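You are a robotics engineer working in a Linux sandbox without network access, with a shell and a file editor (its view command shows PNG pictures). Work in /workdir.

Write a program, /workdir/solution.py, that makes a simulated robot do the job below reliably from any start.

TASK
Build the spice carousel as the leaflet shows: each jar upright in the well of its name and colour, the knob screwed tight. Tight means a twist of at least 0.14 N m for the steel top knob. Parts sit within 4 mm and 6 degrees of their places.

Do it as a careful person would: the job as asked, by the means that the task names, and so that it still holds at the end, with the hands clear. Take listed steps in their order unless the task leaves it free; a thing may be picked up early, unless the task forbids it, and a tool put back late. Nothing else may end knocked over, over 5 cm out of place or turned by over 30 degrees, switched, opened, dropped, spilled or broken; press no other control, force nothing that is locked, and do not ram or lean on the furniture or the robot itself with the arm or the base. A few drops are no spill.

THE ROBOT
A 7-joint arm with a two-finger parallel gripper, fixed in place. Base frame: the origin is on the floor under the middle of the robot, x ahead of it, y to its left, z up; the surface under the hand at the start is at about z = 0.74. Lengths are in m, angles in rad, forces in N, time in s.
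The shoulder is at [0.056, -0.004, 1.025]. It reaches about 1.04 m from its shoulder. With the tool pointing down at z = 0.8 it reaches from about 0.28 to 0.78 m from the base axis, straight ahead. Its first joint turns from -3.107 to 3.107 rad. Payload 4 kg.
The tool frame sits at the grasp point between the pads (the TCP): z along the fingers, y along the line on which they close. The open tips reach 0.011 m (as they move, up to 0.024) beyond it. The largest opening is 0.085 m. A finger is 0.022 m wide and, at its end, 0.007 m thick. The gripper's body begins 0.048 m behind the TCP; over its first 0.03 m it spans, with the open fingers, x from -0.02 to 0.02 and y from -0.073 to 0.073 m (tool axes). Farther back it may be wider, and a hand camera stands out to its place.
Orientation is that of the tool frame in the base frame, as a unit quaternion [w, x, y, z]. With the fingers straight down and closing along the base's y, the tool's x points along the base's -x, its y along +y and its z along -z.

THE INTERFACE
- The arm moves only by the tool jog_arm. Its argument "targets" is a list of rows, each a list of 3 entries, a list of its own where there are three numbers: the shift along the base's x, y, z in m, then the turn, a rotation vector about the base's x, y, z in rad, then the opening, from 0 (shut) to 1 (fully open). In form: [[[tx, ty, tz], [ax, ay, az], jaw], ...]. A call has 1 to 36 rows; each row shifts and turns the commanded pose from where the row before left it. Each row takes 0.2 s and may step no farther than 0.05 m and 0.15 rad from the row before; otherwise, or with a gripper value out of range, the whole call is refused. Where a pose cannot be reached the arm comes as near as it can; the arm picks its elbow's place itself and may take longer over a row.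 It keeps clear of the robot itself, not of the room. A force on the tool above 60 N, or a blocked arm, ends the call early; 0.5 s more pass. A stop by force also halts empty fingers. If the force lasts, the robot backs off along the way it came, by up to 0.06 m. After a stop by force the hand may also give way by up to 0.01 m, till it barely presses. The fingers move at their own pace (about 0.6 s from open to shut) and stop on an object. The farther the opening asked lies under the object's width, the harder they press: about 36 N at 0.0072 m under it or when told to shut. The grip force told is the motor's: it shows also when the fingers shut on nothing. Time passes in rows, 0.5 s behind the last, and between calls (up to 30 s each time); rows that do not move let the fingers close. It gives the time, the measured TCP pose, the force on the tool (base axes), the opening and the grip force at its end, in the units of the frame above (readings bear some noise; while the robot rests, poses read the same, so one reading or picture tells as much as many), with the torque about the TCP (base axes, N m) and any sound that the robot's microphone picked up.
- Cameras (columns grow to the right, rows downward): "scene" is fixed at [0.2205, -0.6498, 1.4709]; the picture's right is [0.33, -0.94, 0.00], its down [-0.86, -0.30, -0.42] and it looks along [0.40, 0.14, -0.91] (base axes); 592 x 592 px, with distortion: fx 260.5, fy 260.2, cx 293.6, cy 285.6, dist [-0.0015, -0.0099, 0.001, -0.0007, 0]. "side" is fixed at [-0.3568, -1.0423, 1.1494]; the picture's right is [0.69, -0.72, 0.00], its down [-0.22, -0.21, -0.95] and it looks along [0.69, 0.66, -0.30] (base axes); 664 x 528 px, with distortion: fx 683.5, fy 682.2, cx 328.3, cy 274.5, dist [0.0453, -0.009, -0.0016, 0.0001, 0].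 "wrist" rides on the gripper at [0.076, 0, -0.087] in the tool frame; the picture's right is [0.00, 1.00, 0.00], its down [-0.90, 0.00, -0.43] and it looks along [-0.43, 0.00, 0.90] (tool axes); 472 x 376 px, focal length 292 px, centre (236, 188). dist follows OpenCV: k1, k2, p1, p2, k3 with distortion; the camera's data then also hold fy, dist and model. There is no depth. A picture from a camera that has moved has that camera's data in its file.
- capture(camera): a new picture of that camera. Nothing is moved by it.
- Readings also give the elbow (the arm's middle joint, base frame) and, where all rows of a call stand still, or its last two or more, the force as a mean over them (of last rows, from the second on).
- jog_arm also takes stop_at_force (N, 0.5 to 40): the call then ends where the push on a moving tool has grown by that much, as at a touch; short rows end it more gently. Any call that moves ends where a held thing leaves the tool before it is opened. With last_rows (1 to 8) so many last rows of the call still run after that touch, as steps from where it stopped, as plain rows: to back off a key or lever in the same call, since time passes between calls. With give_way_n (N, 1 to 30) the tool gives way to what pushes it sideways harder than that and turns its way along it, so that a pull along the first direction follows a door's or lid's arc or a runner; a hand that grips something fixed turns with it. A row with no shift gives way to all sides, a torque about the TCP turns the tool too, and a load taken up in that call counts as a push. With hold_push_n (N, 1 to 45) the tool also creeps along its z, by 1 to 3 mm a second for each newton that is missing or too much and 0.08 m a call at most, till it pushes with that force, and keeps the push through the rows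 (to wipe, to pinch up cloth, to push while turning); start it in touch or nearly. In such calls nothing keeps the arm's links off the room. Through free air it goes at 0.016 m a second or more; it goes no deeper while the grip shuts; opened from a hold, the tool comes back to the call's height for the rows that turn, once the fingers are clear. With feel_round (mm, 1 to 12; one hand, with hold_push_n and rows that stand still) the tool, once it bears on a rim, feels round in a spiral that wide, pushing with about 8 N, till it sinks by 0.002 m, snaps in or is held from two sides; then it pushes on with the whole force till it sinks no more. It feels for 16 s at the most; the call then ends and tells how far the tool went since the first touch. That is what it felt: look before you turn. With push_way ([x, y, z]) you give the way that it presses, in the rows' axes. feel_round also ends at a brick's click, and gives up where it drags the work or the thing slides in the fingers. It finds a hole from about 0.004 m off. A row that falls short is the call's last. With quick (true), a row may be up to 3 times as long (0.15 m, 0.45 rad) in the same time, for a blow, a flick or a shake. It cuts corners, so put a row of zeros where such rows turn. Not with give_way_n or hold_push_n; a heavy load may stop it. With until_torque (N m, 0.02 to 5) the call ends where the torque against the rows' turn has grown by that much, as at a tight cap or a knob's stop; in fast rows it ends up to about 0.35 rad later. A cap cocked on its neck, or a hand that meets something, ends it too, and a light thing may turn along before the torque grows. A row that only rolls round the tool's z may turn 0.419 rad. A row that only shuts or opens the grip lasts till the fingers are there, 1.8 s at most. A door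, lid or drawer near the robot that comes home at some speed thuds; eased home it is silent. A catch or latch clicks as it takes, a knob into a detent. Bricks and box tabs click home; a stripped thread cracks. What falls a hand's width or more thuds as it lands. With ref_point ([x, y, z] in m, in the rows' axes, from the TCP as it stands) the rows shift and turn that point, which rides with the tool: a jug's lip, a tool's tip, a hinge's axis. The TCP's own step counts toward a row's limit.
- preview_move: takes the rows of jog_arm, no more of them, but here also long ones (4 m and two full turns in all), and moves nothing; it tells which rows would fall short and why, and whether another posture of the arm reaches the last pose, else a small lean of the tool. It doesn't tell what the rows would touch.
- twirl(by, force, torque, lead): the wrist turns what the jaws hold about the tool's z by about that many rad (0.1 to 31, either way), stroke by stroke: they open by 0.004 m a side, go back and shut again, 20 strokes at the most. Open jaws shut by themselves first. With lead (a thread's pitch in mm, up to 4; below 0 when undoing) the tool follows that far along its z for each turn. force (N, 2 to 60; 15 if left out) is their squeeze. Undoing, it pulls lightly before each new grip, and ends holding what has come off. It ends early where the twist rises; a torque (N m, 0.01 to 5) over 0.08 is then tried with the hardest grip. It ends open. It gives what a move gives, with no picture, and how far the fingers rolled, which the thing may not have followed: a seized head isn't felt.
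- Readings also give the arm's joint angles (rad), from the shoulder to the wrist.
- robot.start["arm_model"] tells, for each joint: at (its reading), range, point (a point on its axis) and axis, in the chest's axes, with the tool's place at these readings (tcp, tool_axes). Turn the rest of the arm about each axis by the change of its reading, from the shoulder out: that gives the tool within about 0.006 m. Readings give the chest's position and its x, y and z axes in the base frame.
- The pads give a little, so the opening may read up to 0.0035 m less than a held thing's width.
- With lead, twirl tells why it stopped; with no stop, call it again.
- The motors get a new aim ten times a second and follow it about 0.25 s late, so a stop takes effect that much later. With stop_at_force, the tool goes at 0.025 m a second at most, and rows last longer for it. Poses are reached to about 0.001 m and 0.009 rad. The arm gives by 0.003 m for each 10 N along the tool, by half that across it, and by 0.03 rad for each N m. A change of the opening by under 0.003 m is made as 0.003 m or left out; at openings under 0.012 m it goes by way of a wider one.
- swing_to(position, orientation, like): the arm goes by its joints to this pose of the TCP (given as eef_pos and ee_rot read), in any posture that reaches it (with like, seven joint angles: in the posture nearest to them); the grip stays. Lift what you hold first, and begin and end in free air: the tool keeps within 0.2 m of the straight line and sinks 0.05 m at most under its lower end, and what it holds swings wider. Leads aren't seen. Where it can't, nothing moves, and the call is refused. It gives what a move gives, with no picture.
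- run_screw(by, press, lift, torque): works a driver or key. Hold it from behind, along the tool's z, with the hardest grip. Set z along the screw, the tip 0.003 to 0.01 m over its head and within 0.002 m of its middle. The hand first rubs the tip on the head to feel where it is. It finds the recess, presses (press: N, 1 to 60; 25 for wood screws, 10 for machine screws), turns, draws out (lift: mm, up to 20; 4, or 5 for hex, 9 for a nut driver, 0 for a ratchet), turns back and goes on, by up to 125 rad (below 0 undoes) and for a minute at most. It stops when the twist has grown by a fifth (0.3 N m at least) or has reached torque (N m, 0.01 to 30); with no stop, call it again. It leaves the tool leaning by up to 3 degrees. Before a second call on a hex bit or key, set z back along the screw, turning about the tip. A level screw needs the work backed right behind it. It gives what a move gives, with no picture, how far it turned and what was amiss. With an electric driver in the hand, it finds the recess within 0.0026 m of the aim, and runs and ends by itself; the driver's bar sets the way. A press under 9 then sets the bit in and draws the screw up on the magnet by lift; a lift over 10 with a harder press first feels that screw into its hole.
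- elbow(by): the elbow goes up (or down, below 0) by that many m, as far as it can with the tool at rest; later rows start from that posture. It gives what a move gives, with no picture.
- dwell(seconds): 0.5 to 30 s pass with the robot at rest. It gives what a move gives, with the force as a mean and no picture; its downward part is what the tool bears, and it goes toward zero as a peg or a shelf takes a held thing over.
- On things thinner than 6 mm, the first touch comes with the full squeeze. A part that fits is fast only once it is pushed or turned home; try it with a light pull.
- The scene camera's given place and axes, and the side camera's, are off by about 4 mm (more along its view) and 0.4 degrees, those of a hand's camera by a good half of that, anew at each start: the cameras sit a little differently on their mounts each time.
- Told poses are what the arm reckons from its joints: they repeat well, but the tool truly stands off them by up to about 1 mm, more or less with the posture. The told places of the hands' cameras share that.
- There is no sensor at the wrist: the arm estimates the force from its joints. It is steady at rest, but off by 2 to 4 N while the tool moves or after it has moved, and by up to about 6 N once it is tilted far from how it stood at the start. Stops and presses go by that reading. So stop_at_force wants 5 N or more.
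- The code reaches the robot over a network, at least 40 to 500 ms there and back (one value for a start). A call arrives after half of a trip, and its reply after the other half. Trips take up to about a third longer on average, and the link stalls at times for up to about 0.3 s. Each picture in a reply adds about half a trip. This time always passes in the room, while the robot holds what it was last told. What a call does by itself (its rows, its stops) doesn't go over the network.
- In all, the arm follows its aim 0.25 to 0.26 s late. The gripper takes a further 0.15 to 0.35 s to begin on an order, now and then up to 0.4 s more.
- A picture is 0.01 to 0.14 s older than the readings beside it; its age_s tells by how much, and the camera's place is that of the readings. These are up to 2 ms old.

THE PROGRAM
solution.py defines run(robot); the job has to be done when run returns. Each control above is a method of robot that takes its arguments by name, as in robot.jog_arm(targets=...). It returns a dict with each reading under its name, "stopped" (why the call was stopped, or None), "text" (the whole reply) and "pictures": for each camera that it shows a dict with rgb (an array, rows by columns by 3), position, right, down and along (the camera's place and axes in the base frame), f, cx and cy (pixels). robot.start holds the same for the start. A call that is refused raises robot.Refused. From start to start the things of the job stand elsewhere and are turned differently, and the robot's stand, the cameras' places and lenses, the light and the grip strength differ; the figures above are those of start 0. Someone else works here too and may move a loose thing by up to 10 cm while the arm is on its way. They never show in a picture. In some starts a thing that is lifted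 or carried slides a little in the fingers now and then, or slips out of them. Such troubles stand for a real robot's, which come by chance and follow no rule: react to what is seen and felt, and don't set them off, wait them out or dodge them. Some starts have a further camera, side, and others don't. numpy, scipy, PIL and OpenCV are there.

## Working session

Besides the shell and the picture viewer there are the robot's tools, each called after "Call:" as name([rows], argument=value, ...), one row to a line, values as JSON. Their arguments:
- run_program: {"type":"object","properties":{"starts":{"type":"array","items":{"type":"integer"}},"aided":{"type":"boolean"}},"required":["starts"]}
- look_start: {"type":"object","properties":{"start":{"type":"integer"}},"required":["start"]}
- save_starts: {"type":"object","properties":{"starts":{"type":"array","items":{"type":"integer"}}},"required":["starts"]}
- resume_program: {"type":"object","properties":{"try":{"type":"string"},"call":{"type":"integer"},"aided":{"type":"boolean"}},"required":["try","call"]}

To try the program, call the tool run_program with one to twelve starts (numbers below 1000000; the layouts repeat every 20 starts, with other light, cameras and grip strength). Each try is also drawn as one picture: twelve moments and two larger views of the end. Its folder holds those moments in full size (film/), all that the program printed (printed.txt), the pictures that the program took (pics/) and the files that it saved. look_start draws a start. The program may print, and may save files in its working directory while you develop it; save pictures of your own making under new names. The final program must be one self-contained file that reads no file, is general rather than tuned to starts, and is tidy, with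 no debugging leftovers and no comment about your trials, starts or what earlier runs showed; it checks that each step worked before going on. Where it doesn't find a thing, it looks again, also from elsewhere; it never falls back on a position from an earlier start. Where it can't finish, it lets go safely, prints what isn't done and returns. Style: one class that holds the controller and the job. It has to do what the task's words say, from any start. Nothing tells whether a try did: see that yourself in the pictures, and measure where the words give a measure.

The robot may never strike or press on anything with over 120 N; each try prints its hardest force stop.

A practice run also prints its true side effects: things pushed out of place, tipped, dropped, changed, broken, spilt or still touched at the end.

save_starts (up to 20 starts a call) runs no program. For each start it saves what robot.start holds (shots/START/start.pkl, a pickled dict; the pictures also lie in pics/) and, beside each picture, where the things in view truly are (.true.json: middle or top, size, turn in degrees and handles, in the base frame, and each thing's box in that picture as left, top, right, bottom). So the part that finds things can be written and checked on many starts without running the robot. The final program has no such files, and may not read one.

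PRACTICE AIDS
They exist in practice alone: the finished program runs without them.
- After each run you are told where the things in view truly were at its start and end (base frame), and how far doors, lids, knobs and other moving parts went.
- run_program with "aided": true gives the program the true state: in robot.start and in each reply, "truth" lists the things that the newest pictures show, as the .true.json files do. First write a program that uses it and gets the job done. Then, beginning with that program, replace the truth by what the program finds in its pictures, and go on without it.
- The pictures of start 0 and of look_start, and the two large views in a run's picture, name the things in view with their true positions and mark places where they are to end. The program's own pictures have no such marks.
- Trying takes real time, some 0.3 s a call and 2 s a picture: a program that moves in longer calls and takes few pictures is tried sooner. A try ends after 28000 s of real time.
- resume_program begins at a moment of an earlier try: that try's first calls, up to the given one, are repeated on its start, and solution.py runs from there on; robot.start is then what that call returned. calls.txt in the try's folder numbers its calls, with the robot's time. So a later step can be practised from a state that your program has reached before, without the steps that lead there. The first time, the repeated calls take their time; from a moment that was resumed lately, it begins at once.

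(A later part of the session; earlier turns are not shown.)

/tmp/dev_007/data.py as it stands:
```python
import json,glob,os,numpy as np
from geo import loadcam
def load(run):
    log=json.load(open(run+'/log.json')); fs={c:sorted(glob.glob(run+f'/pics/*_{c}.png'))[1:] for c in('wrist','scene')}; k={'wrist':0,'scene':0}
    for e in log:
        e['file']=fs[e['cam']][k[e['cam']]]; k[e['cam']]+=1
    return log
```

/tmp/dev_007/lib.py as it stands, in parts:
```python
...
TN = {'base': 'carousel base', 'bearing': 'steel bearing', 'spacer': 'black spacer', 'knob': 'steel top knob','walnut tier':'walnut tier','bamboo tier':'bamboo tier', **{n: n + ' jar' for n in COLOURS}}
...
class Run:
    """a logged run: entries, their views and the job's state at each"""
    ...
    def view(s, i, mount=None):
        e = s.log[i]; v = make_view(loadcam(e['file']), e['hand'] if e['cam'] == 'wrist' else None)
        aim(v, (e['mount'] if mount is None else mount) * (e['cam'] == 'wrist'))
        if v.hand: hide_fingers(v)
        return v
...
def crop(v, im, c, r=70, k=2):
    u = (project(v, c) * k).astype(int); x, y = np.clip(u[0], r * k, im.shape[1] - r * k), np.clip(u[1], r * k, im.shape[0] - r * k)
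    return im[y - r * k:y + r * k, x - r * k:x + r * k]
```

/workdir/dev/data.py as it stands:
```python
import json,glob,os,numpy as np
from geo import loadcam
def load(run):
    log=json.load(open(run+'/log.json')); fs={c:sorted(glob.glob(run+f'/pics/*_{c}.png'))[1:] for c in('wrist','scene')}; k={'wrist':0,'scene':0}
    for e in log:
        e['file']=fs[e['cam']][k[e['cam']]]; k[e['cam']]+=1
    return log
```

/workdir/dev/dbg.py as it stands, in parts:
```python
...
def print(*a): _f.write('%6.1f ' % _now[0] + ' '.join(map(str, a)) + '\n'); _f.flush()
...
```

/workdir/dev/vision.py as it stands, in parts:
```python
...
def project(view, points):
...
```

Call:
run_program(starts=[100,101,102,103,104,105,106,107,108,109])

```text
start 100: the program ran to its end; ended at 947 s after 427 calls; force stops 0; side effects: none; picture: runs/012_start100/film.png
truly, at the start (base frame, m): carousel base middle [0.436, -0.461, 0.829], turned -135.0 degrees; steel bearing middle [0.415, -0.284, 0.756], turned -135.0 degrees; chili jar middle [0.715, -0.282, 0.781], turned -149.0 degrees; cayenne jar middle [0.595, -0.161, 0.781], turned -126.0 degrees; turmeric jar middle [0.706, -0.171, 0.781], turned -115.0 degrees; sumac jar middle [0.646, -0.11, 0.781], turned -141.0 degrees; pepper jar middle [0.655, -0.221, 0.781], turned -132.0 degrees; walnut tier middle [0.569, -0.328, 0.768], turned -135.0 degrees; thyme jar middle [0.196, -0.679, 0.781], turned -149.0 degrees; juniper jar middle [0.085, -0.67, 0.781], turned -126.0 degrees; salt jar middle [0.145, -0.73, 0.781], turned -115.0 degrees; clove jar middle [0.136, -0.619, 0.781], turned -141.0 degrees; bamboo tier middle [0.303, -0.594, 0.768], turned -135.0 degrees; black spacer middle [0.281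, -0.425, 0.778], turned -135.0 degrees; steel top knob middle [0.22, -0.478, 0.776], turned -135.0 degrees; wide grey board middle [0.408, -0.433, 0.746], turned -135.0 degrees
truly, at the end (base frame, m): carousel base middle [0.436, -0.461, 0.829], turned -135.0 degrees; steel bearing middle [0.435, -0.461, 0.77], turned -134.0 degrees; chili jar middle [0.393, -0.419, 0.808], turned -147.0 degrees; cayenne jar middle [0.383, -0.489, 0.808], turned -125.0 degrees; turmeric jar middle [0.446, -0.52, 0.808], turned -113.0 degrees; sumac jar middle [0.496, -0.47, 0.808], turned -139.0 degrees; pepper jar middle [0.463, -0.407, 0.808], turned -130.0 degrees; walnut tier middle [0.436, -0.461, 0.791], turned -134.0 degrees; thyme jar middle [0.392, -0.421, 0.892], turned -149.0 degrees; juniper jar middle [0.398, -0.506, 0.892], turned -128.0 degrees; salt jar middle [0.483, -0.5, 0.892], turned -115.0 degrees; clove jar middle [0.475, -0.414, 0.892], turned -138.0 degrees; bamboo tier middle [0.436, -0.461, 0.875], turned -131.0 degrees; black spacer middle [0.436, -0.461, 0.833], turned -135.0 degrees; steel top knob middle [0.436, -0.461, 0.917], turned -130.0 degrees
Setback: the clove slipped out of the fingers
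Setback: the clove has been moved
Setback: the juniper slipped out of the fingers
The carousel is built and the knob is tight.

start 101: the program ran to its end; ended at 936 s after 370 calls; force stops 0; side effects: none; picture: runs/012_start101/film.png
truly, at the start (base frame, m): carousel base middle [0.451, -0.451, 0.829], turned -135.0 degrees; steel bearing middle [0.431, -0.274, 0.756], turned -135.0 degrees; chili jar middle [0.73, -0.272, 0.781], turned -149.0 degrees; cayenne jar middle [0.611, -0.151, 0.781], turned -126.0 degrees; turmeric jar middle [0.722, -0.161, 0.781], turned -115.0 degrees; sumac jar middle [0.662, -0.101, 0.781], turned -141.0 degrees; pepper jar middle [0.67, -0.212, 0.781], turned -132.0 degrees; walnut tier middle [0.585, -0.318, 0.768], turned -135.0 degrees; thyme jar middle [0.211, -0.669, 0.781], turned -149.0 degrees; juniper jar middle [0.1, -0.659, 0.781], turned -126.0 degrees; salt jar middle [0.16, -0.719, 0.781], turned -115.0 degrees; clove jar middle [0.151, -0.608, 0.781], turned -141.0 degrees; bamboo tier middle [0.318, -0.583, 0.768], turned -135.0 degrees; black spacer middle [0.296, -0.415, 0.778], turned -135.0 degrees; steel top knob middle [0.236, -0.468, 0.776], turned -135.0 degrees
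truly, at the end (base frame, m): carousel base middle [0.451, -0.451, 0.829], turned -135.0 degrees; steel bearing middle [0.451, -0.451, 0.77], turned -135.0 degrees; chili jar middle [0.411, -0.407, 0.808], turned -149.0 degrees; cayenne jar middle [0.399, -0.477, 0.808], turned -126.0 degrees; turmeric jar middle [0.46, -0.511, 0.808], turned -115.0 degrees; sumac jar middle [0.511, -0.462, 0.808], turned -142.0 degrees; pepper jar middle [0.48, -0.398, 0.808], turned -131.0 degrees; walnut tier middle [0.452, -0.451, 0.791], turned -136.0 degrees; thyme jar middle [0.408, -0.41, 0.892], turned -152.0 degrees; juniper jar middle [0.412, -0.495, 0.892], turned -119.0 degrees; salt jar middle [0.497, -0.49, 0.892], turned -117.0 degrees; clove jar middle [0.493, -0.406, 0.892], turned -142.0 degrees; bamboo tier middle [0.452, -0.45, 0.875], turned -132.0 degrees; black spacer middle [0.452, -0.45, 0.833], turned -135.0 degrees; steel top knob middle [0.451, -0.451, 0.917], turned -129.0 degrees
Setback: the juniper has been moved
The carousel is built and the knob is tight.

start 102: the program ran to its end; ended at 870 s after 370 calls; force stops 0; side effects: none; picture: runs/012_start102/film.png
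truly, at the start (base frame, m): carousel base middle [0.447, -0.454, 0.829], turned -136.0 degrees; steel bearing middle [0.429, -0.277, 0.756], turned -136.0 degrees; chili jar middle [0.728, -0.279, 0.781], turned -150.0 degrees; cayenne jar middle [0.61, -0.157, 0.781], turned -127.0 degrees; turmeric jar middle [0.721, -0.168, 0.781], turned -116.0 degrees; sumac jar middle [0.662, -0.107, 0.781], turned -142.0 degrees; pepper jar middle [0.669, -0.218, 0.781], turned -133.0 degrees; walnut tier middle [0.582, -0.324, 0.768], turned -136.0 degrees; thyme jar middle [0.203, -0.669, 0.781], turned -150.0 degrees; juniper jar middle [0.093, -0.658, 0.781], turned -127.0 degrees; salt jar middle [0.152, -0.719, 0.781], turned -116.0 degrees; clove jar middle [0.144, -0.607, 0.781], turned -142.0 degrees; bamboo tier middle [0.312, -0.585, 0.768], turned -136.0 degrees; black spacer middle [0.292, -0.416, 0.778], turned -136.0 degrees; steel top knob middle [0.231, -0.468, 0.776], turned -136.0 degrees
truly, at the end (base frame, m): carousel base middle [0.447, -0.454, 0.829], turned -136.0 degrees; steel bearing middle [0.446, -0.454, 0.77], turned -134.0 degrees; chili jar middle [0.405, -0.413, 0.808], turned -149.0 degrees; cayenne jar middle [0.393, -0.482, 0.808], turned -127.0 degrees; turmeric jar middle [0.457, -0.514, 0.808], turned -115.0 degrees; sumac jar middle [0.506, -0.464, 0.808], turned -141.0 degrees; pepper jar middle [0.474, -0.4, 0.808], turned -126.0 degrees; walnut tier middle [0.447, -0.454, 0.791], turned -135.0 degrees; thyme jar middle [0.404, -0.413, 0.892], turned -154.0 degrees; juniper jar middle [0.406, -0.497, 0.892], turned -122.0 degrees; salt jar middle [0.49, -0.496, 0.892], turned -107.0 degrees; clove jar middle [0.488, -0.411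, 0.892], turned -144.0 degrees; bamboo tier middle [0.447, -0.454, 0.875], turned -134.0 degrees; black spacer middle [0.447, -0.454, 0.833], turned -136.0 degrees; steel top knob middle [0.447, -0.454, 0.916], turned -132.0 degrees
Setback: the pepper has been moved
The carousel is built and the knob is tight.

start 103: the program ran to its end; ended at 808 s after 346 calls; force stops 0; side effects: none; picture: runs/012_start103/film.png
truly, at the start (base frame, m): carousel base middle [0.442, -0.458, 0.829], turned -134.0 degrees; steel bearing middle [0.417, -0.282, 0.756], turned -134.0 degrees; chili jar middle [0.716, -0.272, 0.781], turned -148.0 degrees; cayenne jar middle [0.593, -0.155, 0.781], turned -125.0 degrees; turmeric jar middle [0.704, -0.161, 0.781], turned -114.0 degrees; sumac jar middle [0.643, -0.103, 0.781], turned -140.0 degrees; pepper jar middle [0.655, -0.213, 0.781], turned -131.0 degrees; walnut tier middle [0.572, -0.322, 0.768], turned -134.0 degrees; thyme jar middle [0.207, -0.682, 0.781], turned -148.0 degrees; juniper jar middle [0.096, -0.675, 0.781], turned -125.0 degrees; salt jar middle [0.157, -0.734, 0.781], turned -114.0 degrees; clove jar middle [0.146, -0.623, 0.781], turned -140.0 degrees; bamboo tier middle [0.312, -0.594, 0.768], turned -134.0 degrees; black spacer middle [0.285, -0.426, 0.778], turned -134.0 degrees; steel top knob middle [0.227, -0.481, 0.776], turned -134.0 degrees; wide grey board middle [0.413, -0.43, 0.746], turned -134.0 degrees
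truly, at the end (base frame, m): carousel base middle [0.442, -0.458, 0.829], turned -134.0 degrees; steel bearing middle [0.441, -0.458, 0.77], turned -133.0 degrees; chili jar middle [0.399, -0.418, 0.808], turned -145.0 degrees; cayenne jar middle [0.39, -0.488, 0.808], turned -122.0 degrees; turmeric jar middle [0.453, -0.518, 0.808], turned -111.0 degrees; sumac jar middle [0.502, -0.466, 0.808], turned -136.0 degrees; pepper jar middle [0.467, -0.404, 0.808], turned -138.0 degrees; walnut tier middle [0.442, -0.458, 0.791], turned -133.0 degrees; thyme jar middle [0.399, -0.417, 0.892], turned -150.0 degrees; juniper jar middle [0.402, -0.501, 0.892], turned -128.0 degrees; salt jar middle [0.486, -0.498, 0.892], turned -106.0 degrees; clove jar middle [0.482, -0.414, 0.892], turned -142.0 degrees; bamboo tier middle [0.442, -0.458, 0.875], turned -133.0 degrees; black spacer middle [0.442, -0.458, 0.833], turned -133.0 degrees; steel top knob middle [0.442, -0.458, 0.916], turned -129.0 degrees
The carousel is built and the knob is tight.

start 104: the program ran to its end; ended at 1066 s after 407 calls; force stops 0; side effects: none; picture: runs/012_start104/film.png
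truly, at the start (base frame, m): carousel base middle [0.451, -0.426, 0.829], turned -134.0 degrees; steel bearing middle [0.428, -0.249, 0.756], turned -134.0 degrees; chili jar middle [0.728, -0.243, 0.781], turned -148.0 degrees; cayenne jar middle [0.606, -0.124, 0.781], turned -125.0 degrees; turmeric jar middle [0.718, -0.132, 0.781], turned -114.0 degrees; sumac jar middle [0.657, -0.073, 0.781], turned -140.0 degrees; pepper jar middle [0.667, -0.184, 0.781], turned -131.0 degrees; walnut tier middle [0.583, -0.291, 0.768], turned -134.0 degrees; thyme jar middle [0.214, -0.647, 0.781], turned -148.0 degrees; juniper jar middle [0.103, -0.639, 0.781], turned -125.0 degrees; salt jar middle [0.164, -0.699, 0.781], turned -114.0 degrees; clove jar middle [0.154, -0.588, 0.781], turned -140.0 degrees; bamboo tier middle [0.32, -0.56, 0.768], turned -134.0 degrees; black spacer middle [0.296, -0.392, 0.778], turned -134.0 degrees; steel top knob middle [0.236, -0.446, 0.776], turned -134.0 degrees
truly, at the end (base frame, m): carousel base middle [0.452, -0.426, 0.829], turned -134.0 degrees; steel bearing middle [0.451, -0.426, 0.77], turned -134.0 degrees; chili jar middle [0.409, -0.384, 0.808], turned -147.0 degrees; cayenne jar middle [0.398, -0.454, 0.808], turned -124.0 degrees; turmeric jar middle [0.462, -0.485, 0.808], turned -113.0 degrees; sumac jar middle [0.512, -0.435, 0.808], turned -134.0 degrees; pepper jar middle [0.478, -0.373, 0.808], turned -139.0 degrees; walnut tier middle [0.452, -0.426, 0.791], turned -134.0 degrees; thyme jar middle [0.409, -0.384, 0.892], turned -144.0 degrees; juniper jar middle [0.412, -0.469, 0.892], turned -120.0 degrees; salt jar middle [0.496, -0.465, 0.892], turned -107.0 degrees; clove jar middle [0.492,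 -0.381, 0.892], turned -133.0 degrees; bamboo tier middle [0.452, -0.425, 0.875], turned -133.0 degrees; black spacer middle [0.452, -0.425, 0.833], turned -133.0 degrees; steel top knob middle [0.452, -0.426, 0.917], turned -130.0 degrees
Setback: the walnut tier slipped out of the fingers
Setback: the knob slipped out of the fingers
The carousel is built and the knob is tight.

start 105: the program ran to its end; ended at 940 s after 405 calls; force stops 0; side effects: none; picture: runs/012_start105/film.png
truly, at the start (base frame, m): carousel base middle [0.462, -0.446, 0.829], turned -134.0 degrees; steel bearing middle [0.439, -0.27, 0.756], turned -134.0 degrees; chili jar middle [0.738, -0.263, 0.781], turned -148.0 degrees; cayenne jar middle [0.616, -0.144, 0.781], turned -125.0 degrees; turmeric jar middle [0.728, -0.152, 0.781], turned -114.0 degrees; sumac jar middle [0.667, -0.093, 0.781], turned -140.0 degrees; pepper jar middle [0.677, -0.204, 0.781], turned -131.0 degrees; walnut tier middle [0.593, -0.312, 0.768], turned -134.0 degrees; thyme jar middle [0.226, -0.668, 0.781], turned -148.0 degrees; juniper jar middle [0.115, -0.661, 0.781], turned -125.0 degrees; salt jar middle [0.176, -0.72, 0.781], turned -114.0 degrees; clove jar middle [0.165, -0.609, 0.781], turned -140.0 degrees; bamboo tier middle [0.331, -0.581, 0.768], turned -134.0 degrees; black spacer middle [0.306, -0.413, 0.778], turned -134.0 degrees; steel top knob middle [0.247, -0.467, 0.776], turned -134.0 degrees; wide grey board middle [0.434, -0.419, 0.746], turned -134.0 degrees
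truly, at the end (base frame, m): carousel base middle [0.463, -0.447, 0.829], turned -134.0 degrees; steel bearing middle [0.463, -0.447, 0.77], turned -134.0 degrees; chili jar middle [0.42, -0.406, 0.808], turned -146.0 degrees; cayenne jar middle [0.41, -0.475, 0.808], turned -123.0 degrees; turmeric jar middle [0.473, -0.507, 0.808], turned -113.0 degrees; sumac jar middle [0.522, -0.455, 0.808], turned -137.0 degrees; pepper jar middle [0.489, -0.392, 0.808], turned -125.0 degrees; walnut tier middle [0.463, -0.447, 0.791], turned -134.0 degrees; thyme jar middle [0.421, -0.404, 0.892], turned -137.0 degrees; juniper jar middle [0.421, -0.488, 0.892], turned -121.0 degrees; salt jar middle [0.506, -0.488, 0.892], turned -108.0 degrees; clove jar middle [0.505, -0.403, 0.892], turned -127.0 degrees; bamboo tier middle [0.463, -0.446, 0.875], turned -135.0 degrees; black spacer middle [0.463, -0.447, 0.833], turned -134.0 degrees; steel top knob middle [0.463, -0.447, 0.917], turned -129.0 degrees
Setback: the pepper slipped out of the fingers
Setback: the clove slipped out of the fingers
The carousel is built and the knob is tight.

start 106: the program ran to its end; ended at 993 s after 377 calls; force stops 0; side effects: none; picture: runs/012_start106/film.png
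truly, at the start (base frame, m): carousel base middle [0.454, -0.429, 0.829], turned -136.0 degrees; steel bearing middle [0.436, -0.252, 0.756], turned -136.0 degrees; chili jar middle [0.736, -0.255, 0.781], turned -150.0 degrees; cayenne jar middle [0.618, -0.132, 0.781], turned -127.0 degrees; turmeric jar middle [0.729, -0.144, 0.781], turned -116.0 degrees; sumac jar middle [0.67, -0.083, 0.781], turned -142.0 degrees; pepper jar middle [0.677, -0.194, 0.781], turned -133.0 degrees; walnut tier middle [0.589, -0.299, 0.768], turned -136.0 degrees; thyme jar middle [0.21, -0.643, 0.781], turned -150.0 degrees; juniper jar middle [0.099, -0.631, 0.781], turned -127.0 degrees; salt jar middle [0.158, -0.693, 0.781], turned -116.0 degrees; clove jar middle [0.151, -0.582, 0.781], turned -142.0 degrees; bamboo tier middle [0.318, -0.559, 0.768], turned -136.0 degrees; black spacer middle [0.299, -0.391, 0.778], turned -136.0 degrees; steel top knob middle [0.238, -0.443, 0.776], turned -136.0 degrees; wide grey board middle [0.426, -0.4, 0.746], turned -136.0 degrees
truly, at the end (base frame, m): carousel base middle [0.454, -0.429, 0.829], turned -136.0 degrees; steel bearing middle [0.453, -0.429, 0.77], turned -135.0 degrees; chili jar middle [0.412, -0.387, 0.808], turned -150.0 degrees; cayenne jar middle [0.4, -0.456, 0.808], turned -126.0 degrees; turmeric jar middle [0.463, -0.489, 0.808], turned -115.0 degrees; sumac jar middle [0.514, -0.438, 0.808], turned -141.0 degrees; pepper jar middle [0.481, -0.376, 0.808], turned -132.0 degrees; walnut tier middle [0.454, -0.429, 0.791], turned -135.0 degrees; thyme jar middle [0.411, -0.388, 0.892], turned -146.0 degrees; juniper jar middle [0.411, -0.472, 0.892], turned -131.0 degrees; salt jar middle [0.497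, -0.47, 0.892], turned -110.0 degrees; clove jar middle [0.496, -0.386, 0.892], turned -144.0 degrees; bamboo tier middle [0.454, -0.429, 0.875], turned -134.0 degrees; black spacer middle [0.454, -0.43, 0.833], turned -136.0 degrees; steel top knob middle [0.454, -0.429, 0.917], turned -131.0 degrees
Setback: the chili slipped out of the fingers
The carousel is built and the knob is tight.

start 107: the program ran to its end; ended at 848 s after 349 calls; force stops 0; side effects: none; picture: runs/012_start107/film.png
truly, at the start (base frame, m): carousel base middle [0.432, -0.46, 0.829], turned -136.0 degrees; steel bearing middle [0.414, -0.283, 0.756], turned -136.0 degrees; chili jar middle [0.714, -0.286, 0.781], turned -150.0 degrees; cayenne jar middle [0.596, -0.163, 0.781], turned -127.0 degrees; turmeric jar middle [0.706, -0.175, 0.781], turned -116.0 degrees; sumac jar middle [0.647, -0.113, 0.781], turned -142.0 degrees; pepper jar middle [0.655, -0.225, 0.781], turned -133.0 degrees; walnut tier middle [0.567, -0.33, 0.768], turned -136.0 degrees; thyme jar middle [0.188, -0.674, 0.781], turned -150.0 degrees; juniper jar middle [0.077, -0.663, 0.781], turned -127.0 degrees; salt jar middle [0.136, -0.724, 0.781], turned -116.0 degrees; clove jar middle [0.129, -0.613, 0.781], turned -142.0 degrees; bamboo tier middle [0.296, -0.591, 0.768], turned -136.0 degrees; black spacer middle [0.277, -0.422, 0.778], turned -136.0 degrees; steel top knob middle [0.216, -0.474, 0.776], turned -136.0 degrees
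truly, at the end (base frame, m): carousel base middle [0.432, -0.46, 0.829], turned -136.0 degrees; steel bearing middle [0.431, -0.461, 0.77], turned -136.0 degrees; chili jar middle [0.391, -0.416, 0.808], turned -150.0 degrees; cayenne jar middle [0.378, -0.487, 0.808], turned -128.0 degrees; turmeric jar middle [0.44, -0.52, 0.808], turned -116.0 degrees; sumac jar middle [0.492, -0.471, 0.808], turned -143.0 degrees; pepper jar middle [0.46, -0.408, 0.808], turned -133.0 degrees; walnut tier middle [0.432, -0.46, 0.791], turned -137.0 degrees; thyme jar middle [0.393, -0.416, 0.892], turned -146.0 degrees; juniper jar middle [0.388, -0.5, 0.892], turned -126.0 degrees; salt jar middle [0.473, -0.505, 0.892], turned -114.0 degrees; clove jar middle [0.477, -0.419, 0.892], turned -139.0 degrees; bamboo tier middle [0.432, -0.46, 0.875], turned -138.0 degrees; black spacer middle [0.432, -0.46, 0.833], turned -136.0 degrees; steel top knob middle [0.432, -0.46, 0.917], turned -129.0 degrees
The carousel is built and the knob is tight.

start 108: the program ran to its end; ended at 879 s after 369 calls; force stops 0; side effects: none; picture: runs/012_start108/film.png
truly, at the start (base frame, m): carousel base middle [0.455, -0.441, 0.829], turned -135.0 degrees; steel bearing middle [0.435, -0.264, 0.756], turned -135.0 degrees; chili jar middle [0.735, -0.264, 0.781], turned -149.0 degrees; cayenne jar middle [0.616, -0.143, 0.781], turned -126.0 degrees; turmeric jar middle [0.727, -0.153, 0.781], turned -115.0 degrees; sumac jar middle [0.667, -0.092, 0.781], turned -141.0 degrees; pepper jar middle [0.675, -0.203, 0.781], turned -132.0 degrees; walnut tier middle [0.589, -0.309, 0.768], turned -135.0 degrees; thyme jar middle [0.214, -0.658, 0.781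], turned -149.0 degrees; juniper jar middle [0.103, -0.648, 0.781], turned -126.0 degrees; salt jar middle [0.162, -0.708, 0.781], turned -115.0 degrees; clove jar middle [0.154, -0.597, 0.781], turned -141.0 degrees; bamboo tier middle [0.321, -0.573, 0.768], turned -135.0 degrees; black spacer middle [0.3, -0.405, 0.778], turned -135.0 degrees; steel top knob middle [0.239, -0.457, 0.776], turned -135.0 degrees; wide grey board middle [0.427, -0.413, 0.746], turned -135.0 degrees
truly, at the end (base frame, m): carousel base middle [0.455, -0.441, 0.829], turned -136.0 degrees; steel bearing middle [0.455, -0.441, 0.77], turned -136.0 degrees; chili jar middle [0.415, -0.398, 0.808], turned -151.0 degrees; cayenne jar middle [0.401, -0.467, 0.808], turned -127.0 degrees; turmeric jar middle [0.462, -0.502, 0.808], turned -116.0 degrees; sumac jar middle [0.515, -0.453, 0.808], turned -142.0 degrees; pepper jar middle [0.484, -0.39, 0.808], turned -137.0 degrees; walnut tier middle [0.455, -0.442, 0.791], turned -136.0 degrees; thyme jar middle [0.412, -0.4, 0.892], turned -152.0 degrees; juniper jar middle [0.413, -0.485, 0.892], turned -121.0 degrees; salt jar middle [0.498, -0.483, 0.892], turned -109.0 degrees; clove jar middle [0.496, -0.397, 0.892], turned -143.0 degrees; bamboo tier middle [0.455, -0.441, 0.875], turned -133.0 degrees; black spacer middle [0.455, -0.442, 0.833], turned -136.0 degrees; steel top knob middle [0.455, -0.441, 0.917], turned -130.0 degrees
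Setback: the pepper has been moved
The carousel is built and the knob is tight.

start 109: the program ran to its end; ended at 872 s after 350 calls; force stops 0; side effects: none; picture: runs/012_start109/film.png
truly, at the start (base frame, m): carousel base middle [0.452, -0.457, 0.829], turned -136.0 degrees; steel bearing middle [0.433, -0.28, 0.756], turned -136.0 degrees; chili jar middle [0.733, -0.281, 0.781], turned -150.0 degrees; cayenne jar middle [0.614, -0.159, 0.781], turned -127.0 degrees; turmeric jar middle [0.725, -0.17, 0.781], turned -116.0 degrees; sumac jar middle [0.666, -0.109, 0.781], turned -142.0 degrees; pepper jar middle [0.674, -0.22, 0.781], turned -133.0 degrees; walnut tier middle [0.586, -0.326, 0.768], turned -136.0 degrees; thyme jar middle [0.209, -0.672, 0.781], turned -150.0 degrees; juniper jar middle [0.098, -0.661, 0.781], turned -127.0 degrees; salt jar middle [0.157, -0.722, 0.781], turned -116.0 degrees; clove jar middle [0.15, -0.611, 0.781], turned -142.0 degrees; bamboo tier middle [0.317, -0.588, 0.768], turned -136.0 degrees; black spacer middle [0.297, -0.419, 0.778], turned -136.0 degrees; steel top knob middle [0.236, -0.471, 0.776], turned -136.0 degrees
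truly, at the end (base frame, m): carousel base middle [0.452, -0.457, 0.829], turned -136.0 degrees; steel bearing middle [0.451, -0.457, 0.77], turned -134.0 degrees; chili jar middle [0.411, -0.414, 0.808], turned -151.0 degrees; cayenne jar middle [0.399, -0.483, 0.808], turned -127.0 degrees; turmeric jar middle [0.46, -0.517, 0.808], turned -115.0 degrees; sumac jar middle [0.511, -0.468, 0.808], turned -142.0 degrees; pepper jar middle [0.48, -0.405, 0.808], turned -133.0 degrees; walnut tier middle [0.452, -0.457, 0.791], turned -136.0 degrees; thyme jar middle [0.409, -0.414, 0.892], turned -152.0 degrees; juniper jar middle [0.41, -0.5, 0.892], turned -131.0 degrees; salt jar middle [0.495, -0.497, 0.892], turned -109.0 degrees; clove jar middle [0.493, -0.413, 0.892], turned -144.0 degrees; bamboo tier middle [0.452, -0.457, 0.875], turned -134.0 degrees; black spacer middle [0.451, -0.457, 0.833], turned -136.0 degrees; steel top knob middle [0.452, -0.457, 0.916], turned -133.0 degrees
The carousel is built and the knob is tight.
```

View /workdir/runs/012_start100/film.png

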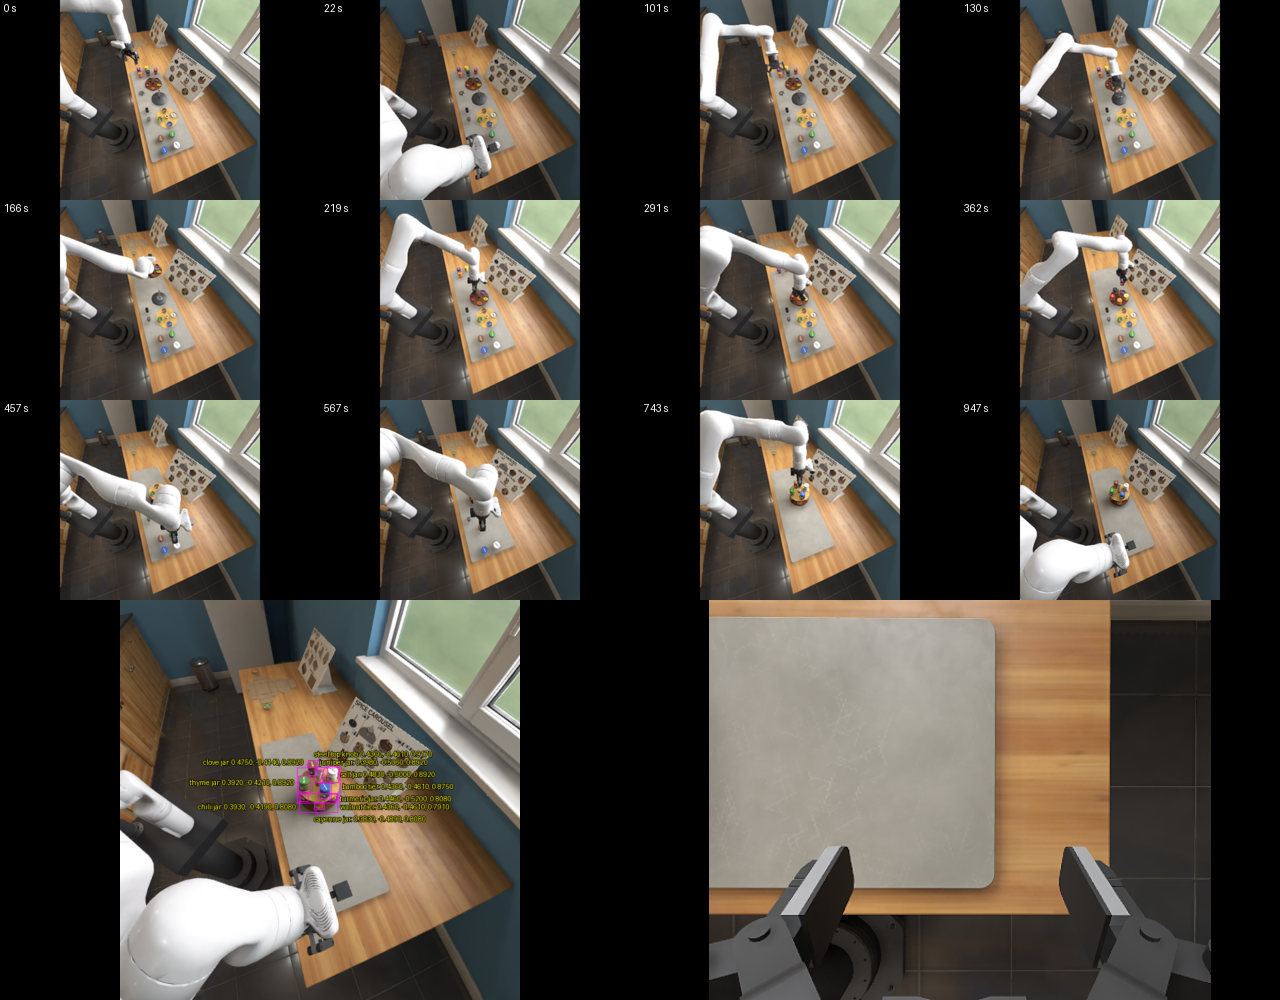

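```bash
cd /workdir; ls runs/012_start100 runs/012_start100/film; cat runs/012_start100/printed.txt; tail -12 runs/012_start100/calls.txt | cut -c1-300; cp solution.py dev/solution_run012.py
```

```text
runs/012_start100:
calls.txt
film
film.png
pics
printed.txt
solution.py

runs/012_start100/film:
00_0s.png
01_22s.png
02_101s.png
03_130s.png
04_166s.png
05_219s.png
06_291s.png
07_362s.png
08_457s.png
09_567s.png
10_743s.png
11_947s.png
Setback: the clove slipped out of the fingers
Setback: the clove has been moved
Setback: the juniper slipped out of the fingers
The carousel is built and the knob is tight.
416 937.0 s jog_arm
417 937.1 s capture
418 939.2 s jog_arm
419 939.3 s capture
420 941.0 s jog_arm
421 941.0 s capture
422 942.7 s jog_arm
423 942.8 s capture
424 944.9 s jog_arm
425 945.0 s capture
426 946.8 s jog_arm
427 946.9 s capture
```

```bash
cd /workdir; cat dev/lib.py dev/res.py dev/f.sh dev/ed.py; for s in 61 62 63 64 65 66 68 70; do echo == $s; grep -n "INJECT drop" runs/011_start$s/out.txt | tail -1 | cut -c1-150; done
```

```text
import sys,time,pickle,json; sys.path.insert(0,'/workdir/dev')
exec(compile(''.join(open(f'/workdir/dev/{n}.py').read() for n in ('vision','find','plan','job')),'/workdir/solution.py','exec'))
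from data import load; from geo import loadcam; from sheet import sheet
np.set_printoptions(suppress=True,precision=4,linewidth=180)
_t=open('/workdir/dev/tv.py').read(); exec(_t[_t.index('def q2R'):_t.index('def calibrated')])
TN = {'base': 'carousel base', 'bearing': 'steel bearing', 'spacer': 'black spacer', 'knob': 'steel top knob','walnut tier':'walnut tier','bamboo tier':'bamboo tier', **{n: n + ' jar' for n in COLOURS}}
def start_of(s): return pickle.load(open(f'/workdir/shots/{s}/start.pkl','rb'))
def truth_job(s):
    """a job whose world is the true one of the layout"""
    st=start_of(s); j=CarouselBuilder(Record(start=st,Refused=KeyboardInterrupt)); T={}
    for c in ('scene','side','wrist'):
        for t in json.load(open(f'/workdir/shots/{s}/pics/000_{c}.true.json'))['things']: T[t['name']]=t
    for n,tn in TN.items():
        t=T[tn]; p=j.parts[n]=make_part(n,SHAPES[n],[*t['centre'][:2],0.752],turn(UP*np.radians(t['yaw']-90)))
        if n in SPICES: p.wells=dict(zip(SPICES[n],p.shape.wells))
    R=turn(UP*np.radians(T['carousel base']['yaw']+180)); j.board=make_part('board',BOARD,j.parts['base'].pos+R@[0,0.04,0],R)
    return j
import glob, os
class Run:
    """a logged run: entries, their views and the job's state at each"""
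    def __init__(s, d):
        s.d = d if os.path.isdir(d) else '/workdir/runs/' + d
        s.log = pickle.load(open(s.d + '/log.pkl', 'rb'))
        files = sorted(f for f in glob.glob(s.d + '/pics/*.png') if not os.path.basename(f).startswith('000'))
        files = files[len(files) - len(s.log):]
        for e, f in zip(s.log, files): e['file'] = f; assert e['cam'] in f, (f, e['cam'])
    def show(s, a=0, b=None):
        for i, e in list(enumerate(s.log))[a:b]: print(i, round(e['time']), e['cam'], '/'.join(e['where'][:-1]), e['held'] or '', len(e['built']))
    def at(s, t): return min(range(len(s.log)), key=lambda i: abs(s.log[i]['time'] - t))
    def view(s, i, mount=None):
        e = s.log[i]; v = make_view(loadcam(e['file']), e['hand'] if e['cam'] == 'wrist' else None)
        aim(v, (e['mount'] if mount is None else mount) * (e['cam'] == 'wrist'))
        if v.hand: hide_fingers(v)
        return v
    def job(s, i):
        e = s.log[i]; j = CarouselBuilder(Record(start=start_of(0), Refused=KeyboardInterrupt))
        j.pos, j.rot, j.gap = e['hand']; j.joints = e['joints']; j.mount = e['mount'].copy(); j.built = list(e['built'])
        if e['board']: j.board = make_part('board', BOARD, *e['board'])
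        for n, (p, r, w) in e['parts'].items():
            j.parts[n] = make_part(n, SHAPES[n], p, r.copy())
            if w: j.parts[n].wells = w
        if e['held']:
            p = j.parts[e['held']]; j.held = Record(part=p, offset=(p.pos - j.pos) @ j.rot, axes=j.rot.T @ p.rot, origin=(j.pos, j.rot))
        return j
    def err(s, i, p):
        t = s.log[i]['truth'].get(TN[p.name]); return t and ((middle(p) - t['centre']) * 1000).round(1)
def crop(v, im, c, r=70, k=2):
    u = (project(v, c) * k).astype(int); x, y = np.clip(u[0], r * k, im.shape[1] - r * k), np.clip(u[1], r * k, im.shape[0] - r * k)
    return im[y - r * k:y + r * k, x - r * k:x + r * k]
"""res.py RUN TIME [extra files]: builds a dev solution that carries on from the logged state at that time"""
from lib import *
import subprocess
R=Run(sys.argv[1]); i=R.at(float(sys.argv[2])); e=R.log[i]
st={k:e[k] for k in ('mount','built','board','parts')}
def plain(x):
    if isinstance(x,np.ndarray): return ('A',x.tolist())
    if isinstance(x,dict): return {k:plain(v) for k,v in x.items()}
    if isinstance(x,(list,tuple)): return [plain(v) for v in x]
    return x
open('/workdir/dev/_state.py','w').write(f'''
def _un(x):
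    if isinstance(x, tuple): return np.array(x[1])
    if isinstance(x, dict): return {{k: _un(v) for k, v in x.items()}}
    return [_un(v) for v in x] if isinstance(x, list) else x
_S = _un({plain(st)!r})
_init = CarouselBuilder.__init__
def _init2(j, robot):
    _init(j, robot); j.mount = _S['mount']; j.built = _S['built']; j.board = make_part('board', BOARD, *_S['board']); j.opening = j.gap
    j.last_seen = {eval(sys.argv[3])!r} and np.array({eval(sys.argv[3])!r})
    for n, (p, r, w) in _S['parts'].items():
        j.parts[n] = make_part(n, SHAPES[n], p, r)
        if w: j.parts[n].wells = w
CarouselBuilder.__init__ = _init2
''')
subprocess.run(['dev/mk.sh','dev/dbg.py','dev/_state.py']+sys.argv[4:]); print('call',e['call'],e['time'],e['where'],e['held'],[n for n in SHAPES if n not in e['parts']])
#!/bin/bash
awk -v a=$2 -v b=$3 '$1>=a && $1<=b' /workdir/runs/$1/out.txt | sed 's/stopped in row//; s/the force on the tool changed.*/FORCE/; s/ ([0-9.]*s)$//' | cut -c1-${4:-170}
def sub(p, *pairs):
    p='/workdir/dev/'+p; s=open(p).read()
    for a,b in pairs:
        assert s.count(a)==1,(p,s.count(a),a)
        s=s.replace(a,b)
    open(p,'w').write(s)
def between(p,a,b,new):
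    p='/workdir/dev/'+p; s=open(p).read(); i=s.index(a); k=s.index(b,i); open(p,'w').write(s[:i]+new+s[k:])
== 61
221: 767.2   INJECT drop salt at [ 0.435 -0.553  0.897] post [ 0.451 -0.451  0.753]
== 62
320:1257.1   INJECT drop knob at [ 0.42  -0.456  0.926] post [ 0.45  -0.455  0.754]
== 63
131: 465.8   INJECT drop spacer at [ 0.41  -0.453  0.925] post [ 0.442 -0.458  0.753]
== 64
132: 454.6   INJECT drop spacer at [ 0.409 -0.42   0.926] post [ 0.452 -0.426  0.753]
== 65
260: 856.4   INJECT drop knob at [ 0.444 -0.455  0.942] post [ 0.463 -0.446  0.753]
== 66
132: 447.3   INJECT drop spacer at [ 0.357 -0.415  0.924] post [ 0.454 -0.43   0.753]
== 68
124: 427.2   INJECT drop spacer at [ 0.412 -0.436  0.926] post [ 0.455 -0.442  0.754]
== 70
132: 439.2   INJECT drop spacer at [ 0.442 -0.432  0.926] post [ 0.453 -0.435  0.753]
```

```bash
cd /workdir; dev/f.sh 011_start65 850 1150 200; echo; dev/f.sh 011_start64 450 700 200
```

```text
 853.0   refit_held 0.84/117 off [-0.2 -0.  51.7] err[ 0.3 -0.4  1.9] tilt 0/0
 856.4   INJECT drop knob at [ 0.444 -0.455  0.942] post [ 0.463 -0.446  0.753]
 859.5 Setback: the knob slipped out of the fingers
 879.5   fit_carousel True 0.69 err[-0.5 -0.1  1.3] tilt 0/0 yaw -136.0
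 879.5   confirm missing ['knob'] built 14 base0.44 bamb0.68 waln0.68 chil0.11 caye0.24 suma0.09 clov0.82 pepp0.19 thym0.84 salt0.63 bear0.00 turm0.05 spac0.00 juni0.81
 879.5   survey turmeric [ 0.472 -0.505  0.78 ] err[-0.6  1.7  1.3] tilt 0/0; knob [ 0.485 -0.47   0.936] err[ 67.8 -30.3  82. ] tilt 90/4
 879.5 INSTALL knob
 879.5   plan knob [ 0.485 -0.47   0.936] () (5.41, 0, 0.0)
 888.9 Setback: the knob has been moved
 912.7   fit_carousel True 0.70 err[-0.4 -0.2  1.3] tilt 0/0 yaw -136.0
 912.7   confirm missing ['salt'] built 13 base0.49 bamb0.69 waln0.69 chil0.10 caye0.25 suma0.10 clov0.80 pepp0.18 thym0.85 bear0.00 turm0.05 spac0.00 juni0.86 knob0.44
 912.7   search 1 missing ['salt']
 930.3     swing_to [0.3371, -0.3154, 1.045] F [-0.2, 1.2, -0.5] gap 0.0846   
 944.1     swing_to [0.2561, -0.3711, 1.0449] F [-0.6, -1.3, -4.1] gap 0.0846   
 948.1   search 7 missing []
 948.1   survey knob [ 0.485 -0.47   0.936] err[ 67.5 -30.1  82. ] tilt 90/4; salt [ 0.504 -0.489  0.865] err[ 0.6 -0.5  2.1] tilt 0/0
 948.1 INSTALL knob
 948.1   plan knob [ 0.485 -0.47   0.936] () (5.41, 0, 0.0)
 982.2 Setback: the knob has been moved
1005.9   fit_carousel True 0.69 err[-0.4 -0.3  1.3] tilt 0/0 yaw -136.0
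1005.9   confirm missing ['salt'] built 13 base0.47 bamb0.68 waln0.67 chil0.11 caye0.25 suma0.07 clov0.78 pepp0.17 thym0.82 bear0.00 turm0.04 spac0.00 juni0.82 knob0.45
1005.9   search 1 missing ['salt']
1026.5     swing_to [0.4098, -0.2327, 1.0451] F [0.6, -0.5, -1.7] gap 0.0846   
1033.8   search 7 missing []
1033.8   survey knob [ 0.484 -0.47   0.936] err[ 67.2 -30.1  82. ] tilt 90/4
1033.8 INSTALL knob
1033.8   plan knob [ 0.484 -0.47   0.936] () (5.41, 0, 0.0)
1067.9   refit knob False 0.20/121 err[ 70.4 -28.9  82. ] tilt 90/4
1067.9 Setback: the knob isn't where it was
1092.1   fit_carousel True 0.69 err[-0.5 -0.1  1.3] tilt 0/0 yaw -136.0
1092.1   confirm missing ['salt'] built 13 base0.55 bamb0.68 waln0.68 chil0.10 caye0.25 suma0.09 clov0.79 pepp0.17 thym0.85 bear0.00 turm0.03 spac0.00 juni0.87 knob0.44
1092.1   search 1 missing ['salt']
1109.5     swing_to [0.3391, -0.3142, 1.0448] F [0.0, -0.2, -2.8] gap 0.0846   
1123.9     swing_to [0.2579, -0.3702, 1.0449] F [0.6, 1.0, -3.4] gap 0.0846   
1127.9   search 7 missing []
1127.9   survey turmeric [ 0.472 -0.505  0.78 ] err[-0.6  1.7  1.3] tilt 0/0; knob [ 0.486 -0.47   0.936] err[ 69.2 -29.8  82. ] tilt 90/4
1127.9 INSTALL knob
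1127.9   plan knob [ 0.486 -0.47   0.936] () (5.41, 0, 0.0)

 451.7   refit_held 0.71/84 off [-0.2 -0.  60.1] err[-0.  -0.9  1. ] tilt 0/0
 454.6   INJECT drop spacer at [ 0.409 -0.42   0.926] post [ 0.452 -0.426  0.753]
 456.0     jog_arm [0.4088, -0.4204, 0.9863] F [1.1, 0.1, -1.2] gap 0.0308  thud 
 457.4 Setback: the spacer slipped out of the fingers
 477.8   fit_carousel True 0.67 err[ 0.6 -0.8  1.4] tilt 0/0 yaw -134.0
 477.8   confirm missing ['spacer'] built 8 bamb0.77 base0.53 waln0.67 chil0.83 clov0.83 thym0.77 caye0.82 suma0.76 juni0.83 pepp0.73 knob0.67 turm0.80 salt0.74 bear0.00
 477.8   search 1 missing ['spacer']
 495.2     swing_to [0.3243, -0.3268, 1.0446] F [-0.1, -0.6, -2.8] gap 0.0852   
 512.3     swing_to [0.2268, -0.3849, 1.0447] F [-0.8, 0.1, -1.2] gap 0.0852   
 516.5   search 7 still ['spacer']
 516.5   search 2 still ['spacer']
 561.4 Setback: not to be found: spacer
 609.2   fit_carousel True 0.68 err[ 0.7 -0.7  1.4] tilt 0/0 yaw -134.0
 609.2   confirm missing ['spacer'] built 8 bamb0.77 base0.53 waln0.67 chil0.85 clov0.82 thym0.78 caye0.84 suma0.74 juni0.81 pepp0.77 knob0.69 turm0.80 salt0.81 bear0.00
 609.2   search 1 still ['spacer']
 627.4     swing_to [0.325, -0.326, 1.0445] F [1.6, 1.1, -0.9] gap 0.0852   
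 646.9     swing_to [0.2266, -0.3856, 1.0447] F [1.2, -0.4, -0.7] gap 0.0852   
 650.9   search 7 still ['spacer']
 650.9   search 2 still ['spacer']
 695.5 Setback: not to be found: spacer
```

```bash
cd /workdir; cat > dev/c1.py <<'EOF'
from lib import *
rows=[]
for run,t0,t1,name in (('011_start65',915,948,'knob'),('011_start64',480,516,'spacer'),('011_start70',460,500,'spacer')):
    R=Run(run); ids=[i for i,e in enumerate(R.log) if t0<e['time']<=t1+0.5 and e['cam']=='wrist'][:5]
    ims=[]
    for i in ids:
        v=R.view(i); t=R.log[i]['truth'][TN[name]]
        im=cv2.resize(v.rgb.astype(np.uint8),None,fx=2,fy=2,interpolation=cv2.INTER_CUBIC)
        u=(project(v,np.array(t['centre']))*2).astype(int); cv2.circle(im,tuple(map(int,u)),3,(255,0,255),-1)
        ims.append(crop(v,im,np.array(t['centre']),65))
    print(run,t, R.log[ids[0]]['parts']['base'][0])
    while len(ims)<5: ims.append(0*ims[0])
    rows.append(np.hstack(ims))
cv2.imwrite('v/a.png',np.vstack(rows)[...,::-1])
EOF
python3 dev/c1.py
```

```text
011_start65 {'name': 'steel top knob', 'centre': [0.416, -0.439, 0.878], 'size': [0.03, 0.03, 0.048], 'yaw': -94.0, 'tilt': 90, 'foot_top_z': [0.862, 0.894]} [ 0.4626 -0.4462  0.7533]
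011_start64 {'name': 'black spacer', 'centre': [0.427, -0.436, 0.796], 'size': [0.025, 0.025, 0.052], 'yaw': -162.0, 'tilt': 102, 'foot_top_z': [0.774, 0.819]} [ 0.4516 -0.4268  0.7534]
011_start70 {'name': 'black spacer', 'centre': [0.396, -0.423, 0.794], 'size': [0.025, 0.025, 0.052], 'yaw': -105.0, 'tilt': 95, 'foot_top_z': [0.773, 0.814]} [ 0.4527 -0.4351  0.7535]
```

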